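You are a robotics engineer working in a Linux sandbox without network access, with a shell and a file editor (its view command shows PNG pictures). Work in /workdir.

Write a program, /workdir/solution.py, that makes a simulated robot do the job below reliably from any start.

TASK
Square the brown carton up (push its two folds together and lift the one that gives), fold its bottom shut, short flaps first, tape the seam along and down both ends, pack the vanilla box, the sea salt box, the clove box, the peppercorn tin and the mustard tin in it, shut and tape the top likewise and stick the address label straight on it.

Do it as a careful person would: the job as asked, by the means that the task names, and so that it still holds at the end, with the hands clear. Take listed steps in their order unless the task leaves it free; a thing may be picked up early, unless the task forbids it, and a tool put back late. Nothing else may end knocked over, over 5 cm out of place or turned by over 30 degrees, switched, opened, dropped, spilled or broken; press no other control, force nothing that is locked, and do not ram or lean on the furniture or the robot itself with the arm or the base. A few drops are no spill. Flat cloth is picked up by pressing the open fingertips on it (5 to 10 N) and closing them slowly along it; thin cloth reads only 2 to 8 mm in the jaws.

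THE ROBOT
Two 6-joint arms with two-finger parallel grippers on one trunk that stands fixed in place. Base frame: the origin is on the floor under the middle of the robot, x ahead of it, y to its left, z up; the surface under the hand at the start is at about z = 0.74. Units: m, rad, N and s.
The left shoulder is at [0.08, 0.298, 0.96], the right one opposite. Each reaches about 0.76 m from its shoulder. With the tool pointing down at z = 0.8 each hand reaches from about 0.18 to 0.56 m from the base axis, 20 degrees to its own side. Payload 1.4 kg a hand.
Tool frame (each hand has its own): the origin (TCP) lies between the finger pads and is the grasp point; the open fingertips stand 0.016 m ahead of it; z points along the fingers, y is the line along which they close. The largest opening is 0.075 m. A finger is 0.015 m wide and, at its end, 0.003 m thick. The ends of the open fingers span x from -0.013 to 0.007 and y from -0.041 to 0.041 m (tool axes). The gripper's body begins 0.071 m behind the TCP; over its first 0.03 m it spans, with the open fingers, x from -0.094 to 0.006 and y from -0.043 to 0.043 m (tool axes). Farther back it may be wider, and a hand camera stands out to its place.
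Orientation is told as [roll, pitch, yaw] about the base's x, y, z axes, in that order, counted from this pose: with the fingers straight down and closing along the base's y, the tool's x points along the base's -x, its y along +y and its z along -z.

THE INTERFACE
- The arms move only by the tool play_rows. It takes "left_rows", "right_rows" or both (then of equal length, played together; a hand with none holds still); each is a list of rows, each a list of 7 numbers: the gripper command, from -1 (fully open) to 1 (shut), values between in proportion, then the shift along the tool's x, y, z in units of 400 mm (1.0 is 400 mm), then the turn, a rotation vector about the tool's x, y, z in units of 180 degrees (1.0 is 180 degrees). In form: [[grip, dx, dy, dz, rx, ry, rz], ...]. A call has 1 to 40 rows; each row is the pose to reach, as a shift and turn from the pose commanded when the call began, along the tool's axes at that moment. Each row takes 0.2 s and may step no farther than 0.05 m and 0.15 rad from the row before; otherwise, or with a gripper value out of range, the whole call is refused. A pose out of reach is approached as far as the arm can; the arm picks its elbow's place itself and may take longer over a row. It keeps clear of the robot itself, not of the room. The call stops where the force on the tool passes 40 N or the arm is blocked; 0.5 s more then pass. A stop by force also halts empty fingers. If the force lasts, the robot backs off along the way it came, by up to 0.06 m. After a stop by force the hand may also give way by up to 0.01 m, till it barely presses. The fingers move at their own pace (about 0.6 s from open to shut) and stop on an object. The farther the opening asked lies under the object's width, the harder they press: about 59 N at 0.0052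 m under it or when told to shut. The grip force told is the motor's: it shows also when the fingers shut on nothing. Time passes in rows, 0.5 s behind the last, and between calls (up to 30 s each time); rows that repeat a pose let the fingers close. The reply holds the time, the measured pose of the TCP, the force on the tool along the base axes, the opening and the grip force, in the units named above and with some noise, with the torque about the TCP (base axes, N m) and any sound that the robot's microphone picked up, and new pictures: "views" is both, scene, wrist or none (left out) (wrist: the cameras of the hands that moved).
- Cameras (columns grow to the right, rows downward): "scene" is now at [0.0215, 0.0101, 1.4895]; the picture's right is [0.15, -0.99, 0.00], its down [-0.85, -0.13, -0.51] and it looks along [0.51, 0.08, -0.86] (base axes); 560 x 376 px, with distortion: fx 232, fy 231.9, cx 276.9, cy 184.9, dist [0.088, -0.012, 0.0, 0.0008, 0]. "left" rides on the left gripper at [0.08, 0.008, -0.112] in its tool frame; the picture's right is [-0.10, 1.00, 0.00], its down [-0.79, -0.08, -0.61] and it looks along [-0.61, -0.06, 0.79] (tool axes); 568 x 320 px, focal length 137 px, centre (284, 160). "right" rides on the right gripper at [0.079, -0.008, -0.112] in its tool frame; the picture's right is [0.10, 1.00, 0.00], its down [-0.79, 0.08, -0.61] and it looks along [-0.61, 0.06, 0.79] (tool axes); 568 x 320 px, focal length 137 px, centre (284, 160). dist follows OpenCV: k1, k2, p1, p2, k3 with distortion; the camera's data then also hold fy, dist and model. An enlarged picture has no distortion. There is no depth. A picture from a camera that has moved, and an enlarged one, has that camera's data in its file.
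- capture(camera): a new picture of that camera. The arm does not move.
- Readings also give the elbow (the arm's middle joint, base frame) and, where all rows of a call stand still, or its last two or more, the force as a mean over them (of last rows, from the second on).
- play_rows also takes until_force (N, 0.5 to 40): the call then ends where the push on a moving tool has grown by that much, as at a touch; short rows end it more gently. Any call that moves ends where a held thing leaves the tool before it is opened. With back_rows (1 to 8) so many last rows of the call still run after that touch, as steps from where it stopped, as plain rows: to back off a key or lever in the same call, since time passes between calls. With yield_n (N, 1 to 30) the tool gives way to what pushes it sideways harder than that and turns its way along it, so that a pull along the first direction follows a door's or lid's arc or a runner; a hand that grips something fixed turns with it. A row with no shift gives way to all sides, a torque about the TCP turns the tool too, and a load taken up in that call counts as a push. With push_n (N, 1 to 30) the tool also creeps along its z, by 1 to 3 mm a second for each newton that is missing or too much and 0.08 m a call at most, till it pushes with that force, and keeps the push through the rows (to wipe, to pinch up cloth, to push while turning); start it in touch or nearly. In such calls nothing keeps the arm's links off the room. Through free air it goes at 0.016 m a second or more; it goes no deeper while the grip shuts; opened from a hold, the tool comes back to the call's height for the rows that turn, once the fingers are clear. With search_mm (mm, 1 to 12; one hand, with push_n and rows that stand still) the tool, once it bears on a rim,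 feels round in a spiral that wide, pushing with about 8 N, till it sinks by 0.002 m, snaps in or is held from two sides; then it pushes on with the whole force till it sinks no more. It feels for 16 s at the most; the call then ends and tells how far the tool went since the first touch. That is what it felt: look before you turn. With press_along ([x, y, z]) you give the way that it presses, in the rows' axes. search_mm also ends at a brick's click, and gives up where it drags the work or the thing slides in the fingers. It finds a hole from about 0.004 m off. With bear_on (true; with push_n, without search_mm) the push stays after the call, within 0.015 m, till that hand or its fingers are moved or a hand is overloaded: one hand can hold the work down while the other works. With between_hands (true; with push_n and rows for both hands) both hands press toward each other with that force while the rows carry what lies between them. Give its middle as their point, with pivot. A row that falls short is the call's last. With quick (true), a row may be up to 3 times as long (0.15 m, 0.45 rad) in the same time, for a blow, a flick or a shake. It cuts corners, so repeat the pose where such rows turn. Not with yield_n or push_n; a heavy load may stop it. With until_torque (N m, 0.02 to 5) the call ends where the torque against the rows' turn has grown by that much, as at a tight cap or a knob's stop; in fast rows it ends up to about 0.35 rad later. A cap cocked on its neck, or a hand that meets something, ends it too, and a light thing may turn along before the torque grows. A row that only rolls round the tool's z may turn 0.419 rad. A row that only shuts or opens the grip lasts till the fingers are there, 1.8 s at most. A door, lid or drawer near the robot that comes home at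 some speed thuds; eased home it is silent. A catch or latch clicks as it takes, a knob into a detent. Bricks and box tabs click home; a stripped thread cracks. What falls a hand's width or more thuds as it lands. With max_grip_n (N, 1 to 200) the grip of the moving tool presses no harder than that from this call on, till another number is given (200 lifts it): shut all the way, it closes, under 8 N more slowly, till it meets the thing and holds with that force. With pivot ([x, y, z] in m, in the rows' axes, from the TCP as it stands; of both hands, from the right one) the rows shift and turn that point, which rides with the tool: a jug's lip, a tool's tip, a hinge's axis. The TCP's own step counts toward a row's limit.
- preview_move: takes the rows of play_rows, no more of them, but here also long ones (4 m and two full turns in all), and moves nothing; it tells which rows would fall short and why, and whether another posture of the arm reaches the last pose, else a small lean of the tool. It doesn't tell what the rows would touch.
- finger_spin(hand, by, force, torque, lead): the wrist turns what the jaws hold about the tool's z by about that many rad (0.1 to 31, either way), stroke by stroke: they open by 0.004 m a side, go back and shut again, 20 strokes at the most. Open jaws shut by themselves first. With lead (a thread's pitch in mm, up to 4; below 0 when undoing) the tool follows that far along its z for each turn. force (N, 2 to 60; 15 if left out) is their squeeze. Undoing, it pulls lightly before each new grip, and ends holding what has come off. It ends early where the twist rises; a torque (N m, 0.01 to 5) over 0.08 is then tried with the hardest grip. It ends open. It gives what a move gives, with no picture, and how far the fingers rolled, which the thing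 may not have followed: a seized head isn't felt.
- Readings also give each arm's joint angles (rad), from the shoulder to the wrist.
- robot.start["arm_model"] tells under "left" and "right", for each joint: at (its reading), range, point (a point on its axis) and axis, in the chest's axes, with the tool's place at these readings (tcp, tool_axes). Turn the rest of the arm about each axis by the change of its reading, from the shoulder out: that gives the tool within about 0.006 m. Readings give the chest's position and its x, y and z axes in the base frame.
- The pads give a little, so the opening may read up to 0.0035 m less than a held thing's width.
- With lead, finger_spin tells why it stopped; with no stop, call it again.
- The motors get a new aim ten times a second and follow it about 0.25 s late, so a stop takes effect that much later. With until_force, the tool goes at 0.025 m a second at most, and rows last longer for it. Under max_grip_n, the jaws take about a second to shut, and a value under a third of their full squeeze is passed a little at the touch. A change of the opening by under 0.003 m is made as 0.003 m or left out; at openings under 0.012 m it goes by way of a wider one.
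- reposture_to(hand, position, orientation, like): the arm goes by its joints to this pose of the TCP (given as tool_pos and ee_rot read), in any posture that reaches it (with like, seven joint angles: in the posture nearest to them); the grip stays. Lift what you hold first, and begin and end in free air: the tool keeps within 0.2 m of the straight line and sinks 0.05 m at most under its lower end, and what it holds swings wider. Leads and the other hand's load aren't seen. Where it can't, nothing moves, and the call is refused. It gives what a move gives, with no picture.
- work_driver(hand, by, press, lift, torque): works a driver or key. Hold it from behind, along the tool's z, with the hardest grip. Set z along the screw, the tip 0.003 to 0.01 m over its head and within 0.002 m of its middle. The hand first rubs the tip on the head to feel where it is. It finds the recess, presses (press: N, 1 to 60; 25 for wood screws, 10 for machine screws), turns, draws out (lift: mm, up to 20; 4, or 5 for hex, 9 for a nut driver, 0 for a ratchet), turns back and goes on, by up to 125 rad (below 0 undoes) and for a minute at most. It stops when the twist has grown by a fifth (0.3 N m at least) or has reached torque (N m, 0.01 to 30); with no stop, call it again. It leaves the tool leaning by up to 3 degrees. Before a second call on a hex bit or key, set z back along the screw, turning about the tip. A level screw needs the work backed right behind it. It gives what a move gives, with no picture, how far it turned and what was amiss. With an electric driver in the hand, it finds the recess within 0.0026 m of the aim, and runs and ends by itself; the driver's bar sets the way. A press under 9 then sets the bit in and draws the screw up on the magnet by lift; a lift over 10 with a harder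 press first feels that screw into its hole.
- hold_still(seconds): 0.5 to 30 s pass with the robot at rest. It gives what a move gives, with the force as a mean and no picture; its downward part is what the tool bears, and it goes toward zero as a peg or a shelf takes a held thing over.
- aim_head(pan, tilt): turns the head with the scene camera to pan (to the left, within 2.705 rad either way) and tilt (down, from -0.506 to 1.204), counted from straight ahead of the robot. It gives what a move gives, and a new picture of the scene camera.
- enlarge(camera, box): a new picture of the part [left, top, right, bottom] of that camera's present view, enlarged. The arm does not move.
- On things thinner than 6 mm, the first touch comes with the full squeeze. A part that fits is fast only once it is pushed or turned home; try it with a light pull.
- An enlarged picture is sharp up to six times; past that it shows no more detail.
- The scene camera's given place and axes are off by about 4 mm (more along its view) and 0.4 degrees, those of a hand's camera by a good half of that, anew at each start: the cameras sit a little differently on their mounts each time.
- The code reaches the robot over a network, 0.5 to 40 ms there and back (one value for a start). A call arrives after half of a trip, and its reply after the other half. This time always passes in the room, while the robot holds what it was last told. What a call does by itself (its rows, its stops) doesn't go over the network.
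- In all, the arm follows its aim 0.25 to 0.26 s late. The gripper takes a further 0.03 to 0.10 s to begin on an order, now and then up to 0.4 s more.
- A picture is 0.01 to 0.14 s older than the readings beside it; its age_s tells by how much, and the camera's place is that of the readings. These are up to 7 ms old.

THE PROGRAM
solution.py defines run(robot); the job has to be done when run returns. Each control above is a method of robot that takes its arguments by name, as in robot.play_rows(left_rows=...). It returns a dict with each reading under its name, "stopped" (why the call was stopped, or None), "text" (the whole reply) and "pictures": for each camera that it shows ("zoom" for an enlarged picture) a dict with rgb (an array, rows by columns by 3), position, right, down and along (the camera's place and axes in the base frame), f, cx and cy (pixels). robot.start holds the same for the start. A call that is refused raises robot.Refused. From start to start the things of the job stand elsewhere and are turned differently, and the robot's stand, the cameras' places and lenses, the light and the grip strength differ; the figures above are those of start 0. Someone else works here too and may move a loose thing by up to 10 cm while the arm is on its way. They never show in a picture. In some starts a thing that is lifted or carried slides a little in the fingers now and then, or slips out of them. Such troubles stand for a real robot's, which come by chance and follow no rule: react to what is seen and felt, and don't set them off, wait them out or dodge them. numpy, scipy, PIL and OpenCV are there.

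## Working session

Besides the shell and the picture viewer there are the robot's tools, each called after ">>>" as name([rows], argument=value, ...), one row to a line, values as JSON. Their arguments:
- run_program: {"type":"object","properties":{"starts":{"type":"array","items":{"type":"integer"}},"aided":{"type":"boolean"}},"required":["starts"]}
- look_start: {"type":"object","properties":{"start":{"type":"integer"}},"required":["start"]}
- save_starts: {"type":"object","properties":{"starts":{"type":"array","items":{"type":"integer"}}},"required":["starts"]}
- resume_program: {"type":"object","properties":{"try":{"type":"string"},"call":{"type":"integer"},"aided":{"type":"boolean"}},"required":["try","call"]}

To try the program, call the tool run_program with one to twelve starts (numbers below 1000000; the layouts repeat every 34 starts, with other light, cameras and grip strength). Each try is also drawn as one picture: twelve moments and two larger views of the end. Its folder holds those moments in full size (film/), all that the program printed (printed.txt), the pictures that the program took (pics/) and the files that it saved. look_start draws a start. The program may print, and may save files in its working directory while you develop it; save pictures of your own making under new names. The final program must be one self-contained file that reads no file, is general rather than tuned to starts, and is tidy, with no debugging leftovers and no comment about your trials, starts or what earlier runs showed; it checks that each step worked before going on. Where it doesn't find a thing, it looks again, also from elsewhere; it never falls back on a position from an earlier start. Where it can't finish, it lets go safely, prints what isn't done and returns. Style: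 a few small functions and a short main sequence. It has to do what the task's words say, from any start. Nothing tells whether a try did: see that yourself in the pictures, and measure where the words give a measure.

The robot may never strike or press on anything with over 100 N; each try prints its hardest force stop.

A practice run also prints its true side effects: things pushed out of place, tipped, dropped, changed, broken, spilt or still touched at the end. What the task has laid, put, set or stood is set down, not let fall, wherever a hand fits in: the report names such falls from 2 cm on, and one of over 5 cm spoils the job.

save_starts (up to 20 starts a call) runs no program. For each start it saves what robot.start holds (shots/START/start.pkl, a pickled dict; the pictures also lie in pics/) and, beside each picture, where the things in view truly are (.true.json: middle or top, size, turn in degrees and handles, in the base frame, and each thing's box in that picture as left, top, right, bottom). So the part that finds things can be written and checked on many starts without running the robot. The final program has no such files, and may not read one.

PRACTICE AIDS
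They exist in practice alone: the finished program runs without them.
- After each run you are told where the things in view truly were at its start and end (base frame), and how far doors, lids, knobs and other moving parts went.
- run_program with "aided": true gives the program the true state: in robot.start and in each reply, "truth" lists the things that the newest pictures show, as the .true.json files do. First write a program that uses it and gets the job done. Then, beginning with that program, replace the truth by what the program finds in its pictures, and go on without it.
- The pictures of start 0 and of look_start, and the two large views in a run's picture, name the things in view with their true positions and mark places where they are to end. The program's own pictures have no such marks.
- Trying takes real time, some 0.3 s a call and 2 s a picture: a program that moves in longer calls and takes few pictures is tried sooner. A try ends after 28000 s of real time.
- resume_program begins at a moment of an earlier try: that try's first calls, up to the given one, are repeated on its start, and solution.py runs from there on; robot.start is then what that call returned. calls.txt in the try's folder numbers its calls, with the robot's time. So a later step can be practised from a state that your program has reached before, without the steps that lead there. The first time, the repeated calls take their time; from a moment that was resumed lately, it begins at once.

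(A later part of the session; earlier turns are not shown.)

>>> run_program(starts=[34], aided=true)

```text
start 34: the program ran to its end; ended at 88 s after 44 calls; force stops 0; side effects: none; picture: runs/051_start34/film.png
truly, at the start (base frame, m): vanilla box middle [0.606, 0.135, 0.753], turned 110.0 degrees; brown carton inside top [0.385, 0.07, 0.818], turned -90.0 degrees; sea salt box middle [0.464, 0.319, 0.76], turned 14.0 degrees; clove box middle [0.59, 0.274, 0.758], turned 67.0 degrees; peppercorn tin middle [0.384, 0.235, 0.76], turned 47.0 degrees; mustard tin middle [0.263, 0.365, 0.76], turned 91.0 degrees; address label middle [0.55, -0.275, 0.815], turned -90.0 degrees; brown carton back bottom flap middle [0.341, -0.08, 0.751], turned to 0.0 degrees (shut 90.0, open 0.0); brown carton front bottom flap middle [0.341, 0.07, 0.742], turned to 0.0 degrees (shut 90.0, open 0.0); brown carton left bottom flap middle [0.345, 0.1, 0.748], turned to 0.0 degrees (shut 90.0, open 0.0); brown carton back wall middle [0.43, -0.08, 0.751], turned to 178.0 degrees (shut 90.0, open 0.0); brown carton left wall middle [0.43, 0.1, 0.748], turned to 2.0 degrees (shut 90.0, open 0.0); brown carton back top flap middle [0.519, -0.08, 0.751], turned to 0.0 degrees (shut 90.0, open 0.0); brown carton left top flap middle [0.515, 0.1, 0.748], turned to 0.0 degrees (shut 90.0, open 0.0); label feeder middle [0.576, -0.275, 0.777], turned -90.0 degrees
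truly, at the end (base frame, m): brown carton middle [0.43, 0.07, 0.742], turned -90.0 degrees; vanilla box middle [0.606, 0.135, 0.753], turned 110.0 degrees; brown carton inside top [0.385, 0.07, 0.818], turned -90.0 degrees; sea salt box middle [0.464, 0.319, 0.76], turned 14.0 degrees; clove box middle [0.59, 0.274, 0.758], turned 67.0 degrees; peppercorn tin middle [0.384, 0.235, 0.76], turned 47.0 degrees; mustard tin middle [0.263, 0.365, 0.76], turned 91.0 degrees; address label middle [0.55, -0.275, 0.815], turned -90.0 degrees; red tape gun middle [0.444, -0.398, 0.769], turned 5.0 degrees; brown carton left bottom flap middle [0.345, 0.1, 0.748], turned to 0.0 degrees (shut 90.0, open 0.0); brown carton back bottom flap middle [0.341, -0.08, 0.751], turned to 0.0 degrees (shut 90.0, open 0.0); label feeder middle [0.576, -0.275, 0.777], turned -90.0 degrees; brown carton right wall middle [0.43, -0.11, 0.744], turned to 2.0 degrees (shut 90.0, open 0.0); brown carton left wall middle [0.43, 0.1, 0.748], turned to 2.0 degrees (shut 90.0, open 0.0); brown carton front bottom flap middle [0.341, 0.07, 0.742], turned to 0.0 degrees (shut 90.0, open 0.0); brown carton back wall middle [0.43, -0.08, 0.751], turned to 178.0 degrees (shut 90.0, open 0.0)
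truly, parts that move: brown carton back bottom flap turns from 90 (shut) to 0 (open) degrees: 0 at the start, 0 to 0 on the way, 0 at the end; brown carton front bottom flap turns from 90 (shut) to 0 (open) degrees: 0 at the start, 0 to 0 on the way, 0 at the end; brown carton left bottom flap turns from 90 (shut) to 0 (open) degrees: 0 at the start, 0 to 0 on the way, 0 at the end; brown carton back wall turns from 90 (shut) to 0 (open) degrees: 178 at the start, 178 to 178 on the way, 178 at the end; brown carton left wall turns from 90 (shut) to 0 (open) degrees: 2 at the start, 2 to 2 on the way, 2 at the end; brown carton back top flap turns from 90 (shut) to 0 (open) degrees: 0 at the start, 0 to 0 on the way, 0 at the end; brown carton left top flap turns from 90 (shut) to 0 (open) degrees: 0 at the start, 0 to 0 on the way, 0 at the end; brown carton front top flap turns from 90 (shut) to 0 (open) degrees: 0 at the start, 0 to 0 on the way, 0 at the end
#41 75s calibrated cart [0.423 0.07  0.138] tape(-6,2,1) addr(-6,1,0) vani(-9,-1,1) sea (-6,-1,0) clov(-9,-2,0) pepp(-6,-1,0) must(-7,-1,0) [-0.3  0.1  0.6  2.7 -0.4 -1.7] [-0.   1.3 -0.1  1.9 -1.  -0.2]
#44 88s END cpu 17 TRUE[0.43  0.07  0.819] y-0.1 up+y tilt0 sh178.0 bot 0,0,0,? top ?,0,?,?
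```

>>> run_program(starts=[38,40,42,43,45,46,47,49,50,51,54], aided=true)

```text
start 38: the program ran to its end; ended at 89 s after 41 calls; force stops 0; side effects: none; picture: runs/052_start38/film.png
truly, at the start (base frame, m): brown carton middle [0.471, 0.108, 0.742], turned -95.0 degrees; vanilla box middle [0.662, 0.198, 0.753], turned -65.0 degrees; brown carton inside top [0.426, 0.112, 0.818], turned -95.0 degrees; sea salt box middle [0.665, 0.316, 0.76], turned -13.0 degrees; clove box middle [0.556, 0.336, 0.758], turned 65.0 degrees; peppercorn tin middle [0.58, 0.503, 0.76], turned 152.0 degrees; mustard tin middle [0.574, 0.229, 0.76], turned -180.0 degrees; address label middle [0.678, -0.262, 0.815], turned -80.0 degrees; brown carton back bottom flap middle [0.37, -0.034, 0.751], turned to 0.0 degrees (shut 90.0, open 0.0); brown carton back wall middle [0.459, -0.041, 0.751], turned to 178.0 degrees (shut 90.0, open 0.0); brown carton front bottom flap middle [0.382, 0.115, 0.742], turned to 0.0 degrees (shut 90.0, open 0.0); brown carton left bottom flap middle [0.389, 0.145, 0.748], turned to 0.0 degrees (shut 90.0, open 0.0); brown carton left wall middle [0.473, 0.138, 0.748], turned to 2.0 degrees (shut 90.0, open 0.0); brown carton back top flap middle [0.547, -0.049, 0.751], turned to 0.0 degrees (shut 90.0, open 0.0); brown carton front top flap middle [0.559, 0.101, 0.742], turned to 0.0 degrees (shut 90.0, open 0.0); brown carton left top flap middle [0.558, 0.131, 0.748], turned to 0.0 degrees (shut 90.0, open 0.0)
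truly, at the end (base frame, m): brown carton middle [0.471, 0.108, 0.742], turned -95.0 degrees; vanilla box middle [0.662, 0.198, 0.753], turned -65.0 degrees; brown carton inside top [0.426, 0.112, 0.818], turned -95.0 degrees; sea salt box middle [0.665, 0.316, 0.76], turned -13.0 degrees; clove box middle [0.556, 0.336, 0.758], turned 65.0 degrees; peppercorn tin middle [0.58, 0.503, 0.76], turned 152.0 degrees; mustard tin middle [0.574, 0.229, 0.76], turned -180.0 degrees; address label middle [0.678, -0.262, 0.815], turned -80.0 degrees; brown carton left bottom flap middle [0.389, 0.145, 0.748], turned to 0.0 degrees (shut 90.0, open 0.0); brown carton front bottom flap middle [0.382, 0.115, 0.742], turned to 0.0 degrees (shut 90.0, open 0.0); brown carton left wall middle [0.473, 0.138, 0.748], turned to 2.0 degrees (shut 90.0, open 0.0); brown carton right bottom flap middle [0.372, -0.065, 0.744], turned to -0.0 degrees (shut 90.0, open 0.0); brown carton back bottom flap middle [0.37, -0.034, 0.751], turned to 0.0 degrees (shut 90.0, open 0.0); brown carton right wall middle [0.456, -0.072, 0.744], turned to 2.0 degrees (shut 90.0, open 0.0); brown carton left top flap middle [0.558, 0.131, 0.748], turned to 0.0 degrees (shut 90.0, open 0.0); brown carton back wall middle [0.459, -0.041, 0.751], turned to 178.0 degrees (shut 90.0, open 0.0)
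truly, parts that move: brown carton back bottom flap turns from 90 (shut) to 0 (open) degrees: 0 at the start, 0 to 0 on the way, 0 at the end; brown carton back wall turns from 90 (shut) to 0 (open) degrees: 178 at the start, 178 to 178 on the way, 178 at the end; brown carton front bottom flap turns from 90 (shut) to 0 (open) degrees: 0 at the start, 0 to 0 on the way, 0 at the end; brown carton left bottom flap turns from 90 (shut) to 0 (open) degrees: 0 at the start, 0 to 0 on the way, 0 at the end; brown carton left wall turns from 90 (shut) to 0 (open) degrees: 2 at the start, 2 to 2 on the way, 2 at the end; brown carton back top flap turns from 90 (shut) to 0 (open) degrees: 0 at the start, 0 to 0 on the way, 0 at the end; brown carton front top flap turns from 90 (shut) to 0 (open) degrees: 0 at the start, 0 to 0 on the way, 0 at the end; brown carton left top flap turns from 90 (shut) to 0 (open) degrees: 0 at the start, 0 to 0 on the way, 0 at the end
#38 76s calibrated cart [ 0.47   0.108 -4.829] tape(-1,3,0) addr(-5,2,-0) vani(-2,-1,-0) sea (-3,-3,-0) clov(-0,-1,-0) pepp(-0,-3,0) must(-2,-0,0) [ 0.4  0.2  0.8 -0.1  0.1 -0.9] [-0.4  1.1 -0.8  0.7 -1.2  0.5]
#41 89s END cpu 18 TRUE[0.471 0.108 0.819] y-4.7 up+y tilt0 sh178.0 bot 0,0,0,? top 0,0,?,?

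start 40: the program ran to its end; ended at 85 s after 41 calls; force stops 0; side effects: none; picture: runs/052_start40/film.png
truly, at the start (base frame, m): vanilla box middle [0.381, 0.235, 0.753], turned 62.0 degrees; brown carton inside top [0.29, -0.058, 0.818], turned -80.0 degrees; sea salt box middle [0.282, 0.139, 0.76], turned 165.0 degrees; clove box middle [0.471, 0.113, 0.758], turned 89.0 degrees; peppercorn tin middle [0.254, 0.354, 0.76], turned -34.0 degrees; mustard tin middle [0.527, 0.305, 0.76], turned -77.0 degrees; address label middle [0.522, -0.359, 0.815], turned -86.0 degrees; brown carton left bottom flap middle [0.245, -0.035, 0.748], turned to 0.0 degrees (shut 90.0, open 0.0); brown carton front bottom flap middle [0.246, -0.066, 0.742], turned to 0.0 degrees (shut 90.0, open 0.0); brown carton left wall middle [0.329, -0.021, 0.748], turned to 2.0 degrees (shut 90.0, open 0.0); brown carton back bottom flap middle [0.272, -0.214, 0.751], turned to 0.0 degrees (shut 90.0, open 0.0); brown carton back wall middle [0.359, -0.198, 0.751], turned to 178.0 degrees (shut 90.0, open 0.0); brown carton left top flap middle [0.412, -0.007, 0.748], turned to 0.0 degrees (shut 90.0, open 0.0); brown carton front top flap middle [0.421, -0.036, 0.742], turned to 0.0 degrees (shut 90.0, open 0.0); brown carton back top flap middle [0.447, -0.183, 0.751], turned to 0.0 degrees (shut 90.0, open 0.0)
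truly, at the end (base frame, m): brown carton middle [0.334, -0.051, 0.742], turned -80.0 degrees; vanilla box middle [0.381, 0.235, 0.753], turned 62.0 degrees; brown carton inside top [0.29, -0.058, 0.818], turned -80.0 degrees; sea salt box middle [0.282, 0.139, 0.76], turned 165.0 degrees; clove box middle [0.471, 0.113, 0.758], turned 89.0 degrees; peppercorn tin middle [0.254, 0.354, 0.76], turned -34.0 degrees; mustard tin middle [0.527, 0.305, 0.76], turned -77.0 degrees; address label middle [0.522, -0.359, 0.815], turned -86.0 degrees; brown carton back bottom flap middle [0.272, -0.214, 0.751], turned to 0.0 degrees (shut 90.0, open 0.0); brown carton back wall middle [0.359, -0.198, 0.751], turned to 178.0 degrees (shut 90.0, open 0.0); brown carton back top flap middle [0.447, -0.183, 0.751], turned to 0.0 degrees (shut 90.0, open 0.0); label feeder middle [0.548, -0.357, 0.777], turned -86.0 degrees; red tape gun middle [0.431, -0.53, 0.769], turned 9.0 degrees; brown carton front bottom flap middle [0.246, -0.066, 0.742], turned to 0.0 degrees (shut 90.0, open 0.0); brown carton left bottom flap middle [0.245, -0.035, 0.748], turned to 0.0 degrees (shut 90.0, open 0.0); brown carton left wall middle [0.329, -0.021, 0.748], turned to 2.0 degrees (shut 90.0, open 0.0)
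truly, parts that move: brown carton left bottom flap turns from 90 (shut) to 0 (open) degrees: 0 at the start, 0 to 0 on the way, 0 at the end; brown carton front bottom flap turns from 90 (shut) to 0 (open) degrees: 0 at the start, 0 to 0 on the way, 0 at the end; brown carton left wall turns from 90 (shut) to 0 (open) degrees: 2 at the start, 2 to 2 on the way, 2 at the end; brown carton back bottom flap turns from 90 (shut) to 0 (open) degrees: 0 at the start, 0 to 0 on the way, 0 at the end; brown carton back wall turns from 90 (shut) to 0 (open) degrees: 178 at the start, 178 to 178 on the way, 178 at the end; brown carton left top flap turns from 90 (shut) to 0 (open) degrees: 0 at the start, 0 to 0 on the way, 0 at the end; brown carton front top flap turns from 90 (shut) to 0 (open) degrees: 0 at the start, 0 to 0 on the way, 0 at the end; brown carton back top flap turns from 90 (shut) to 0 (open) degrees: 0 at the start, 0 to 0 on the way, 0 at the end
#38 72s calibrated cart(-4,4,-0) tape(-6,8,2) addr(-6,6,0) vani(-5,3,-0) sea (-3,4,-0) clov(-4,5,1) pepp(-5,3,0) must(-6,3,0) [-0.4  0.1 -0.5  0.8 -1.3  1.2] [-0.1 -0.2  0.1  0.6 -0.2  2.9]
#41 84s END cpu 17 TRUE[ 0.334 -0.051  0.819] y9.9 up+y tilt0 sh178.0 bot 0,0,0,? top ?,?,0,?

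start 42: the program ran to its end; ended at 88 s after 41 calls; force stops 0; side effects: none; picture: runs/052_start42/film.png
truly, at the start (base frame, m): vanilla box middle [0.588, 0.232, 0.753], turned -150.0 degrees; brown carton inside top [0.387, 0.09, 0.818], turned -95.0 degrees; sea salt box middle [0.586, 0.435, 0.76], turned -33.0 degrees; clove box middle [0.659, 0.057, 0.758], turned 163.0 degrees; peppercorn tin middle [0.473, 0.44, 0.76], turned -22.0 degrees; mustard tin middle [0.391, 0.261, 0.76], turned -157.0 degrees; address label middle [0.6, -0.275, 0.815], turned -90.0 degrees; brown carton back bottom flap middle [0.329, -0.056, 0.751], turned to 0.0 degrees (shut 90.0, open 0.0); brown carton back wall middle [0.418, -0.064, 0.751], turned to 178.0 degrees (shut 90.0, open 0.0); brown carton front bottom flap middle [0.343, 0.094, 0.742], turned to 0.0 degrees (shut 90.0, open 0.0); brown carton left bottom flap middle [0.35, 0.123, 0.748], turned to 0.0 degrees (shut 90.0, open 0.0); brown carton back top flap middle [0.506, -0.072, 0.751], turned to 0.0 degrees (shut 90.0, open 0.0); brown carton left wall middle [0.435, 0.115, 0.748], turned to 2.0 degrees (shut 90.0, open 0.0); brown carton front top flap middle [0.52, 0.077, 0.742], turned to 0.0 degrees (shut 90.0, open 0.0); brown carton left top flap middle [0.519, 0.107, 0.748], turned to 0.0 degrees (shut 90.0, open 0.0)
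truly, at the end (base frame, m): brown carton middle [0.432, 0.085, 0.742], turned -95.0 degrees; vanilla box middle [0.588, 0.232, 0.753], turned -150.0 degrees; brown carton inside top [0.387, 0.09, 0.818], turned -95.0 degrees; sea salt box middle [0.586, 0.435, 0.76], turned -33.0 degrees; clove box middle [0.659, 0.057, 0.758], turned 163.0 degrees; peppercorn tin middle [0.473, 0.44, 0.76], turned -22.0 degrees; mustard tin middle [0.391, 0.261, 0.76], turned -157.0 degrees; address label middle [0.6, -0.275, 0.815], turned -90.0 degrees; brown carton left bottom flap middle [0.35, 0.123, 0.748], turned to 0.0 degrees (shut 90.0, open 0.0); red tape gun middle [0.494, -0.398, 0.769], turned 5.0 degrees; brown carton front bottom flap middle [0.343, 0.094, 0.742], turned to 0.0 degrees (shut 90.0, open 0.0); brown carton left wall middle [0.435, 0.115, 0.748], turned to 2.0 degrees (shut 90.0, open 0.0); brown carton right wall middle [0.415, -0.094, 0.744], turned to 2.0 degrees (shut 90.0, open 0.0); brown carton back bottom flap middle [0.329, -0.056, 0.751], turned to 0.0 degrees (shut 90.0, open 0.0); brown carton back wall middle [0.418, -0.064, 0.751], turned to 178.0 degrees (shut 90.0, open 0.0); brown carton left top flap middle [0.519, 0.107, 0.748], turned to 0.0 degrees (shut 90.0, open 0.0)
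truly, parts that move: brown carton back bottom flap turns from 90 (shut) to 0 (open) degrees: 0 at the start, 0 to 0 on the way, 0 at the end; brown carton back wall turns from 90 (shut) to 0 (open) degrees: 178 at the start, 178 to 178 on the way, 178 at the end; brown carton front bottom flap turns from 90 (shut) to 0 (open) degrees: 0 at the start, 0 to 0 on the way, 0 at the end; brown carton left bottom flap turns from 90 (shut) to 0 (open) degrees: 0 at the start, 0 to 0 on the way, 0 at the end; brown carton back top flap turns from 90 (shut) to 0 (open) degrees: 0 at the start, 0 to 0 on the way, 0 at the end; brown carton left wall turns from 90 (shut) to 0 (open) degrees: 2 at the start, 2 to 2 on the way, 2 at the end; brown carton front top flap turns from 90 (shut) to 0 (open) degrees: 0 at the start, 0 to 0 on the way, 0 at the end; brown carton left top flap turns from 90 (shut) to 0 (open) degrees: 0 at the start, 0 to 0 on the way, 0 at the end
#38 74s calibrated cart [ 0.43   0.085 -5.694] tape(-3,5,1) addr(-6,1,0) vani(-2,-2,-0) sea (-1,-4,1) clov(-4,-1,-1) pepp(-0,-2,0) must(-0,-2,0) [-0.1 -0.1  0.5 -2.2  0.6  0.6] [-0.   0.9 -0.4  2.5 -0.3  1.5]
#41 88s END cpu 19 TRUE[0.432 0.085 0.819] y-5.5 up+y tilt0 sh178.0 bot 0,0,0,? top ?,0,?,?

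start 43: the program ran to its end; ended at 83 s after 40 calls; force stops 0; side effects: none; picture: runs/052_start43/film.png
truly, at the start (base frame, m): brown carton middle [0.343, 0.038, 0.742], turned -72.0 degrees; vanilla box middle [0.486, 0.383, 0.753], turned 0.0 degrees; brown carton inside top [0.301, 0.025, 0.818], turned -72.0 degrees; sea salt box middle [0.516, 0.2, 0.76], turned 162.0 degrees; clove box middle [0.264, 0.315, 0.758], turned 171.0 degrees; peppercorn tin middle [0.273, 0.445, 0.76], turned -155.0 degrees; mustard tin middle [0.388, 0.252, 0.76], turned 33.0 degrees; address label middle [0.474, -0.295, 0.815], turned -87.0 degrees; brown carton front bottom flap middle [0.259, 0.011, 0.742], turned to 0.0 degrees (shut 90.0, open 0.0); brown carton left bottom flap middle [0.253, 0.041, 0.748], turned to 0.0 degrees (shut 90.0, open 0.0); brown carton back bottom flap middle [0.305, -0.132, 0.751], turned to 0.0 degrees (shut 90.0, open 0.0); brown carton left wall middle [0.334, 0.067, 0.748], turned to 2.0 degrees (shut 90.0, open 0.0); brown carton back wall middle [0.389, -0.104, 0.751], turned to 178.0 degrees (shut 90.0, open 0.0); brown carton left top flap middle [0.415, 0.093, 0.748], turned to 0.0 degrees (shut 90.0, open 0.0); brown carton front top flap middle [0.428, 0.066, 0.742], turned to 0.0 degrees (shut 90.0, open 0.0); brown carton back top flap middle [0.474, -0.077, 0.751], turned to 0.0 degrees (shut 90.0, open 0.0)
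truly, at the end (base frame, m): brown carton middle [0.343, 0.038, 0.742], turned -72.0 degrees; vanilla box middle [0.486, 0.383, 0.753], turned 0.0 degrees; brown carton inside top [0.301, 0.025, 0.818], turned -72.0 degrees; sea salt box middle [0.516, 0.2, 0.76], turned 162.0 degrees; clove box middle [0.264, 0.315, 0.758], turned 171.0 degrees; peppercorn tin middle [0.273, 0.445, 0.76], turned -155.0 degrees; mustard tin middle [0.388, 0.252, 0.76], turned 33.0 degrees; address label middle [0.474, -0.295, 0.815], turned -87.0 degrees; label feeder middle [0.5, -0.294, 0.777], turned -87.0 degrees; brown carton back bottom flap middle [0.305, -0.132, 0.751], turned to 0.0 degrees (shut 90.0, open 0.0); brown carton back wall middle [0.389, -0.104, 0.751], turned to 178.0 degrees (shut 90.0, open 0.0); red tape gun middle [0.488, -0.485, 0.769], turned 17.0 degrees; brown carton left top flap middle [0.415, 0.093, 0.748], turned to 0.0 degrees (shut 90.0, open 0.0); brown carton left wall middle [0.334, 0.067, 0.748], turned to 2.0 degrees (shut 90.0, open 0.0); brown carton front top flap middle [0.428, 0.066, 0.742], turned to 0.0 degrees (shut 90.0, open 0.0); brown carton back top flap middle [0.474, -0.077, 0.751], turned to 0.0 degrees (shut 90.0, open 0.0)
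truly, parts that move: brown carton front bottom flap turns from 90 (shut) to 0 (open) degrees: 0 at the start, 0 to 0 on the way, 0 at the end; brown carton left bottom flap turns from 90 (shut) to 0 (open) degrees: 0 at the start, 0 to 0 on the way, 0 at the end; brown carton back bottom flap turns from 90 (shut) to 0 (open) degrees: 0 at the start, 0 to 0 on the way, 0 at the end; brown carton left wall turns from 90 (shut) to 0 (open) degrees: 2 at the start, 2 to 2 on the way, 2 at the end; brown carton back wall turns from 90 (shut) to 0 (open) degrees: 178 at the start, 178 to 178 on the way, 178 at the end; brown carton left top flap turns from 90 (shut) to 0 (open) degrees: 0 at the start, 0 to 0 on the way, 0 at the end; brown carton front top flap turns from 90 (shut) to 0 (open) degrees: 0 at the start, 0 to 0 on the way, 0 at the end; brown carton back top flap turns from 90 (shut) to 0 (open) degrees: 0 at the start, 0 to 0 on the way, 0 at the end
#37 70s calibrated cart [ 0.339  0.033 17.735] tape(-5,-1,1) addr(-5,-4,-0) vani(-6,-6,-0) sea (-4,-6,1) clov(-4,-6,1) pepp(-4,-5,0) must(-4,-5,0) [ 0.1  0.7 -0.4 -0.6  0.1 -2.5] [-0.   1.3  0.   0.2  1.2 -0.6]
#40 82s END cpu 19 TRUE[0.343 0.039 0.819] y17.9 up+y tilt0 sh178.0 bot ?,?,0,? top 0,0,0,?

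start 45: the program ran to its end; ended at 86 s after 40 calls; force stops 0; side effects: none; picture: runs/052_start45/film.png
truly, at the start (base frame, m): brown carton middle [0.458, -0.081, 0.742], turned -87.0 degrees; vanilla box middle [0.413, 0.303, 0.753], turned -130.0 degrees; brown carton inside top [0.414, -0.083, 0.818], turned -87.0 degrees; sea salt box middle [0.527, 0.252, 0.76], turned 77.0 degrees; clove box middle [0.515, 0.109, 0.758], turned -172.0 degrees; peppercorn tin middle [0.608, 0.176, 0.76], turned 29.0 degrees; mustard tin middle [0.405, 0.146, 0.76], turned -163.0 degrees; address label middle [0.619, -0.408, 0.815], turned -92.0 degrees; brown carton back bottom flap middle [0.377, -0.235, 0.751], turned to 0.0 degrees (shut 90.0, open 0.0); brown carton front bottom flap middle [0.37, -0.085, 0.742], turned to 0.0 degrees (shut 90.0, open 0.0); brown carton back wall middle [0.466, -0.23, 0.751], turned to 178.0 degrees (shut 90.0, open 0.0); brown carton left bottom flap middle [0.372, -0.055, 0.748], turned to 0.0 degrees (shut 90.0, open 0.0); brown carton left wall middle [0.457, -0.051, 0.748], turned to 2.0 degrees (shut 90.0, open 0.0); brown carton back top flap middle [0.555, -0.226, 0.751], turned to 0.0 degrees (shut 90.0, open 0.0); brown carton front top flap middle [0.547, -0.076, 0.742], turned to 0.0 degrees (shut 90.0, open 0.0); brown carton left top flap middle [0.542, -0.046, 0.748], turned to 0.0 degrees (shut 90.0, open 0.0)
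truly, at the end (base frame, m): brown carton middle [0.458, -0.081, 0.742], turned -87.0 degrees; vanilla box middle [0.413, 0.303, 0.753], turned -130.0 degrees; brown carton inside top [0.414, -0.083, 0.818], turned -87.0 degrees; sea salt box middle [0.527, 0.252, 0.76], turned 77.0 degrees; clove box middle [0.515, 0.109, 0.758], turned -172.0 degrees; peppercorn tin middle [0.608, 0.176, 0.76], turned 29.0 degrees; mustard tin middle [0.405, 0.146, 0.76], turned -163.0 degrees; address label middle [0.619, -0.408, 0.815], turned -92.0 degrees; brown carton back bottom flap middle [0.377, -0.235, 0.751], turned to 0.0 degrees (shut 90.0, open 0.0); brown carton back wall middle [0.466, -0.23, 0.751], turned to 178.0 degrees (shut 90.0, open 0.0); brown carton front bottom flap middle [0.37, -0.085, 0.742], turned to 0.0 degrees (shut 90.0, open 0.0); brown carton back top flap middle [0.555, -0.226, 0.751], turned to 0.0 degrees (shut 90.0, open 0.0); brown carton left bottom flap middle [0.372, -0.055, 0.748], turned to 0.0 degrees (shut 90.0, open 0.0); brown carton left wall middle [0.457, -0.051, 0.748], turned to 2.0 degrees (shut 90.0, open 0.0); label feeder middle [0.645, -0.409, 0.777], turned -92.0 degrees; red tape gun middle [0.508, -0.575, 0.769], turned -4.0 degrees
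truly, parts that move: brown carton back bottom flap turns from 90 (shut) to 0 (open) degrees: 0 at the start, 0 to 0 on the way, 0 at the end; brown carton front bottom flap turns from 90 (shut) to 0 (open) degrees: 0 at the start, 0 to 0 on the way, 0 at the end; brown carton back wall turns from 90 (shut) to 0 (open) degrees: 178 at the start, 178 to 178 on the way, 178 at the end; brown carton left bottom flap turns from 90 (shut) to 0 (open) degrees: 0 at the start, 0 to 0 on the way, 0 at the end; brown carton left wall turns from 90 (shut) to 0 (open) degrees: 2 at the start, 2 to 2 on the way, 2 at the end; brown carton back top flap turns from 90 (shut) to 0 (open) degrees: 0 at the start, 0 to 0 on the way, 0 at the end; brown carton front top flap turns from 90 (shut) to 0 (open) degrees: 0 at the start, 0 to 0 on the way, 0 at the end; brown carton left top flap turns from 90 (shut) to 0 (open) degrees: 0 at the start, 0 to 0 on the way, 0 at the end
#37 72s calibrated cart [ 0.454 -0.08   2.813] tape(-5,3,1) addr(-6,1,0) vani(4,7,0) sea (-3,-2,0) clov(-4,-2,-1) pepp(-5,-1,0) must(-4,-0,0) [-0.6  0.4 -0.6 -0.4 -1.9  0.4] [-0.  -0.2 -0.1  4.5  1.1  1.4]
#40 86s END cpu 18 TRUE[ 0.458 -0.081  0.819] y3.0 up+y tilt0 sh178.0 bot 0,0,0,? top ?,?,0,?

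start 46: the program ran to its end; ended at 89 s after 40 calls; force stops 0; side effects: none; picture: runs/052_start46/film.png
truly, at the start (base frame, m): brown carton middle [0.418, -0.033, 0.742], turned -98.0 degrees; vanilla box middle [0.5, 0.251, 0.753], turned 38.0 degrees; brown carton inside top [0.374, -0.027, 0.818], turned -98.0 degrees; sea salt box middle [0.614, 0.358, 0.76], turned 168.0 degrees; clove box middle [0.351, 0.291, 0.758], turned 5.0 degrees; peppercorn tin middle [0.592, 0.125, 0.76], turned -121.0 degrees; mustard tin middle [0.67, 0.277, 0.76], turned 153.0 degrees; address label middle [0.589, -0.274, 0.815], turned -120.0 degrees; brown carton front bottom flap middle [0.331, -0.021, 0.742], turned to 0.0 degrees (shut 90.0, open 0.0); brown carton left bottom flap middle [0.339, 0.009, 0.748], turned to 0.0 degrees (shut 90.0, open 0.0); brown carton back bottom flap middle [0.309, -0.169, 0.751], turned to 0.0 degrees (shut 90.0, open 0.0); brown carton left wall middle [0.423, -0.003, 0.748], turned to 2.0 degrees (shut 90.0, open 0.0); brown carton back wall middle [0.397, -0.182, 0.751], turned to 178.0 degrees (shut 90.0, open 0.0); brown carton left top flap middle [0.507, -0.016, 0.748], turned to 0.0 degrees (shut 90.0, open 0.0); brown carton front top flap middle [0.506, -0.046, 0.742], turned to 0.0 degrees (shut 90.0, open 0.0); brown carton back top flap middle [0.485, -0.194, 0.751], turned to 0.0 degrees (shut 90.0, open 0.0)
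truly, at the end (base frame, m): brown carton middle [0.418, -0.033, 0.742], turned -98.0 degrees; vanilla box middle [0.5, 0.251, 0.753], turned 38.0 degrees; brown carton inside top [0.374, -0.027, 0.818], turned -98.0 degrees; sea salt box middle [0.614, 0.358, 0.76], turned 168.0 degrees; clove box middle [0.351, 0.291, 0.758], turned 5.0 degrees; peppercorn tin middle [0.592, 0.125, 0.76], turned -121.0 degrees; mustard tin middle [0.67, 0.277, 0.76], turned 153.0 degrees; address label middle [0.589, -0.274, 0.815], turned -120.0 degrees; brown carton back bottom flap middle [0.309, -0.169, 0.751], turned to 0.0 degrees (shut 90.0, open 0.0); brown carton back wall middle [0.397, -0.182, 0.751], turned to 178.0 degrees (shut 90.0, open 0.0); brown carton back top flap middle [0.485, -0.194, 0.751], turned to 0.0 degrees (shut 90.0, open 0.0); label feeder middle [0.612, -0.287, 0.777], turned -120.0 degrees; red tape gun middle [0.558, -0.482, 0.769], turned 1.0 degrees; brown carton front bottom flap middle [0.331, -0.021, 0.742], turned to 0.0 degrees (shut 90.0, open 0.0); brown carton left bottom flap middle [0.339, 0.009, 0.748], turned to 0.0 degrees (shut 90.0, open 0.0); brown carton left wall middle [0.423, -0.003, 0.748], turned to 2.0 degrees (shut 90.0, open 0.0)
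truly, parts that move: brown carton front bottom flap turns from 90 (shut) to 0 (open) degrees: 0 at the start, 0 to 0 on the way, 0 at the end; brown carton left bottom flap turns from 90 (shut) to 0 (open) degrees: 0 at the start, 0 to 0 on the way, 0 at the end; brown carton back bottom flap turns from 90 (shut) to 0 (open) degrees: 0 at the start, 0 to 0 on the way, 0 at the end; brown carton left wall turns from 90 (shut) to 0 (open) degrees: 2 at the start, 2 to 2 on the way, 2 at the end; brown carton back wall turns from 90 (shut) to 0 (open) degrees: 178 at the start, 178 to 178 on the way, 178 at the end; brown carton left top flap turns from 90 (shut) to 0 (open) degrees: 0 at the start, 0 to 0 on the way, 0 at the end; brown carton front top flap turns from 90 (shut) to 0 (open) degrees: 0 at the start, 0 to 0 on the way, 0 at the end; brown carton back top flap turns from 90 (shut) to 0 (open) degrees: 0 at the start, 0 to 0 on the way, 0 at the end
#37 76s calibrated cart [ 0.418 -0.033 -8.457] tape(-3,2,-0) addr(-3,-0,-1) vani(1,-2,-1) sea (0,-3,-0) clov(1,-1,-0) pepp(-1,-2,0) must(-2,-5,0) [-0.2  1.1 -1.4 -2.9 -0.7 -0.5] [-0.1 -0.3  0.4  0.1  0.1 -0.2]
#40 89s END cpu 18 TRUE[ 0.418 -0.033  0.819] y-8.1 up+y tilt0 sh178.0 bot 0,0,0,? top ?,?,0,?

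start 47: the program ran to its end; ended at 88 s after 40 calls; force stops 0; side effects: none; picture: runs/052_start47/film.png
truly, at the start (base frame, m): vanilla box middle [0.44, 0.291, 0.753], turned 85.0 degrees; brown carton inside top [0.435, 0.02, 0.818], turned -90.0 degrees; sea salt box middle [0.566, 0.357, 0.76], turned 109.0 degrees; clove box middle [0.595, 0.174, 0.758], turned 155.0 degrees; peppercorn tin middle [0.312, 0.168, 0.76], turned 9.0 degrees; mustard tin middle [0.4, 0.179, 0.76], turned -134.0 degrees; address label middle [0.6, -0.325, 0.815], turned -90.0 degrees; brown carton back bottom flap middle [0.391, -0.13, 0.751], turned to 0.0 degrees (shut 90.0, open 0.0); brown carton left bottom flap middle [0.395, 0.05, 0.748], turned to 0.0 degrees (shut 90.0, open 0.0); brown carton front bottom flap middle [0.391, 0.02, 0.742], turned to 0.0 degrees (shut 90.0, open 0.0); brown carton left wall middle [0.48, 0.05, 0.748], turned to 2.0 degrees (shut 90.0, open 0.0); brown carton back wall middle [0.48, -0.13, 0.751], turned to 178.0 degrees (shut 90.0, open 0.0); brown carton left top flap middle [0.565, 0.05, 0.748], turned to 0.0 degrees (shut 90.0, open 0.0); brown carton front top flap middle [0.569, 0.02, 0.742], turned to 0.0 degrees (shut 90.0, open 0.0); brown carton back top flap middle [0.569, -0.13, 0.751], turned to 0.0 degrees (shut 90.0, open 0.0)
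truly, at the end (base frame, m): brown carton middle [0.48, 0.02, 0.742], turned -90.0 degrees; vanilla box middle [0.44, 0.291, 0.753], turned 85.0 degrees; brown carton inside top [0.435, 0.02, 0.818], turned -90.0 degrees; sea salt box middle [0.566, 0.357, 0.76], turned 109.0 degrees; clove box middle [0.595, 0.174, 0.758], turned 155.0 degrees; peppercorn tin middle [0.312, 0.168, 0.76], turned 9.0 degrees; mustard tin middle [0.4, 0.179, 0.76], turned -134.0 degrees; address label middle [0.6, -0.325, 0.815], turned -90.0 degrees; brown carton right bottom flap middle [0.395, -0.16, 0.744], turned to -0.0 degrees (shut 90.0, open 0.0); brown carton back bottom flap middle [0.391, -0.13, 0.751], turned to 0.0 degrees (shut 90.0, open 0.0); red tape gun middle [0.494, -0.448, 0.769], turned 5.0 degrees; brown carton back wall middle [0.48, -0.13, 0.751], turned to 178.0 degrees (shut 90.0, open 0.0); label feeder middle [0.626, -0.325, 0.777], turned -90.0 degrees; brown carton left bottom flap middle [0.395, 0.05, 0.748], turned to 0.0 degrees (shut 90.0, open 0.0); brown carton back top flap middle [0.569, -0.13, 0.751], turned to 0.0 degrees (shut 90.0, open 0.0); brown carton front bottom flap middle [0.391, 0.02, 0.742], turned to 0.0 degrees (shut 90.0, open 0.0)
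truly, parts that move: brown carton back bottom flap turns from 90 (shut) to 0 (open) degrees: 0 at the start, 0 to 0 on the way, 0 at the end; brown carton left bottom flap turns from 90 (shut) to 0 (open) degrees: 0 at the start, 0 to 0 on the way, 0 at the end; brown carton front bottom flap turns from 90 (shut) to 0 (open) degrees: 0 at the start, 0 to 0 on the way, 0 at the end; brown carton left wall turns from 90 (shut) to 0 (open) degrees: 2 at the start, 2 to 2 on the way, 2 at the end; brown carton back wall turns from 90 (shut) to 0 (open) degrees: 178 at the start, 178 to 178 on the way, 178 at the end; brown carton left top flap turns from 90 (shut) to 0 (open) degrees: 0 at the start, 0 to 0 on the way, 0 at the end; brown carton front top flap turns from 90 (shut) to 0 (open) degrees: 0 at the start, 0 to 0 on the way, 0 at the end; brown carton back top flap turns from 90 (shut) to 0 (open) degrees: 0 at the start, 0 to 0 on the way, 0 at the end
#37 75s calibrated cart [ 0.478  0.011 -1.073] tape(-10,-5,-1) addr(-10,-9,-1) vani(4,-9,-1) sea (5,-13,-2) clov(1,-12,-2) pepp(2,-6,0) must(2,-8,0) [ 1.7 -1.2  1.7 -5.7  4.1 -0. ] [-0.8  0.2 -1.   2.  -0.2 -2.9]
#40 88s END cpu 18 TRUE[0.48  0.02  0.819] y0.1 up+y tilt0 sh178.0 bot 0,0,0,? top ?,?,0,?

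start 49: the program ran to its end; ended at 88 s after 40 calls; force stops 0; side effects: none; picture: runs/052_start49/film.png
truly, at the start (base frame, m): brown carton middle [0.42, -0.004, 0.742], turned -84.0 degrees; vanilla box middle [0.392, 0.191, 0.753], turned 44.0 degrees; brown carton inside top [0.375, -0.008, 0.818], turned -84.0 degrees; sea salt box middle [0.542, 0.289, 0.76], turned -161.0 degrees; clove box middle [0.527, 0.163, 0.758], turned -50.0 degrees; peppercorn tin middle [0.552, 0.409, 0.76], turned -101.0 degrees; mustard tin middle [0.412, 0.427, 0.76], turned 118.0 degrees; address label middle [0.542, -0.308, 0.815], turned -83.0 degrees; red tape gun middle [0.486, -0.491, 0.769], turned 13.0 degrees; brown carton back bottom flap middle [0.346, -0.162, 0.751], turned to 0.0 degrees (shut 90.0, open 0.0); label feeder middle [0.568, -0.305, 0.777], turned -83.0 degrees; brown carton back wall middle [0.434, -0.153, 0.751], turned to 178.0 degrees (shut 90.0, open 0.0); brown carton back top flap middle [0.523, -0.144, 0.751], turned to 0.0 degrees (shut 90.0, open 0.0)
truly, at the end (base frame, m): brown carton middle [0.42, -0.004, 0.742], turned -84.0 degrees; vanilla box middle [0.392, 0.191, 0.753], turned 44.0 degrees; brown carton inside top [0.375, -0.008, 0.818], turned -84.0 degrees; sea salt box middle [0.542, 0.289, 0.76], turned -161.0 degrees; clove box middle [0.527, 0.163, 0.758], turned -50.0 degrees; peppercorn tin middle [0.552, 0.409, 0.76], turned -101.0 degrees; mustard tin middle [0.412, 0.427, 0.76], turned 118.0 degrees; address label middle [0.542, -0.308, 0.815], turned -83.0 degrees; brown carton back bottom flap middle [0.346, -0.162, 0.751], turned to 0.0 degrees (shut 90.0, open 0.0); brown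 carton back wall middle [0.434, -0.153, 0.751], turned to 178.0 degrees (shut 90.0, open 0.0); label feeder middle [0.568, -0.305, 0.777], turned -83.0 degrees; red tape gun middle [0.486, -0.491, 0.769], turned 13.0 degrees; brown carton back top flap middle [0.523, -0.144, 0.751], turned to 0.0 degrees (shut 90.0, open 0.0); brown carton left bottom flap middle [0.332, 0.018, 0.748], turned to 0.0 degrees (shut 90.0, open 0.0); brown carton front bottom flap middle [0.331, -0.013, 0.742], turned to 0.0 degrees (shut 90.0, open 0.0); brown carton left wall middle [0.417, 0.026, 0.748], turned to 2.0 degrees (shut 90.0, open 0.0)
truly, parts that move: brown carton back bottom flap turns from 90 (shut) to 0 (open) degrees: 0 at the start, 0 to 0 on the way, 0 at the end; brown carton back wall turns from 90 (shut) to 0 (open) degrees: 178 at the start, 178 to 178 on the way, 178 at the end; brown carton back top flap turns from 90 (shut) to 0 (open) degrees: 0 at the start, 0 to 0 on the way, 0 at the end; brown carton left bottom flap turns from 90 (shut) to 0 (open) degrees: 0 at the start, 0 to 0 on the way, 0 at the end; brown carton left wall turns from 90 (shut) to 0 (open) degrees: 2 at the start, 2 to 2 on the way, 2 at the end; brown carton front bottom flap turns from 90 (shut) to 0 (open) degrees: 0 at the start, 0 to 0 on the way, 0 at the end; brown carton left top flap turns from 90 (shut) to 0 (open) degrees: 0 at the start, 0 to 0 on the way, 0 at the end; brown carton front top flap turns from 90 (shut) to 0 (open) degrees: 0 at the start, 0 to 0 on the way, 0 at the end
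#37 75s calibrated cart [ 0.42  -0.002  5.863] tape(3,4,0) addr(0,4,-0) vani(-0,0,0) sea (-1,-0,1) clov(-1,1,1) pepp(-4,-2,0) must(-2,-3,0) [ 0.2 -0.2  0.1  2.6 -1.2 -0.3] [ 0.7 -0.1  0.6 -4.3  1.5 -0.4]
#40 88s END cpu 18 TRUE[ 0.419 -0.004  0.819] y5.7 up+y tilt0 sh178.0 bot 0,0,0,? top ?,?,0,?

start 50: the program ran to its end; ended at 199 s after 101 calls; force stops 0; side effects: none; picture: runs/052_start50/film.png
truly, at the start (base frame, m): vanilla box middle [0.259, 0.308, 0.753], turned 102.0 degrees; brown carton inside top [0.349, 0.034, 0.818], turned -105.0 degrees; sea salt box middle [0.425, 0.243, 0.76], turned 173.0 degrees; clove box middle [0.512, 0.261, 0.758], turned 156.0 degrees; peppercorn tin middle [0.195, 0.095, 0.76], turned 121.0 degrees; mustard tin middle [0.425, 0.357, 0.76], turned 74.0 degrees; address label middle [0.609, -0.268, 0.815], turned -82.0 degrees; brown carton back bottom flap middle [0.267, -0.099, 0.751], turned to 0.0 degrees (shut 90.0, open 0.0); brown carton back wall middle [0.353, -0.122, 0.751], turned to 178.0 degrees (shut 90.0, open 0.0); brown carton front bottom flap middle [0.306, 0.045, 0.742], turned to 0.0 degrees (shut 90.0, open 0.0); brown carton left bottom flap middle [0.318, 0.074, 0.748], turned to 0.0 degrees (shut 90.0, open 0.0); brown carton left wall middle [0.4, 0.051, 0.748], turned to 2.0 degrees (shut 90.0, open 0.0); brown carton back top flap middle [0.439, -0.146, 0.751], turned to 0.0 degrees (shut 90.0, open 0.0); brown carton left top flap middle [0.482, 0.029, 0.748], turned to 0.0 degrees (shut 90.0, open 0.0); red tape gun middle [0.367, -0.408, 0.769], turned 11.0 degrees
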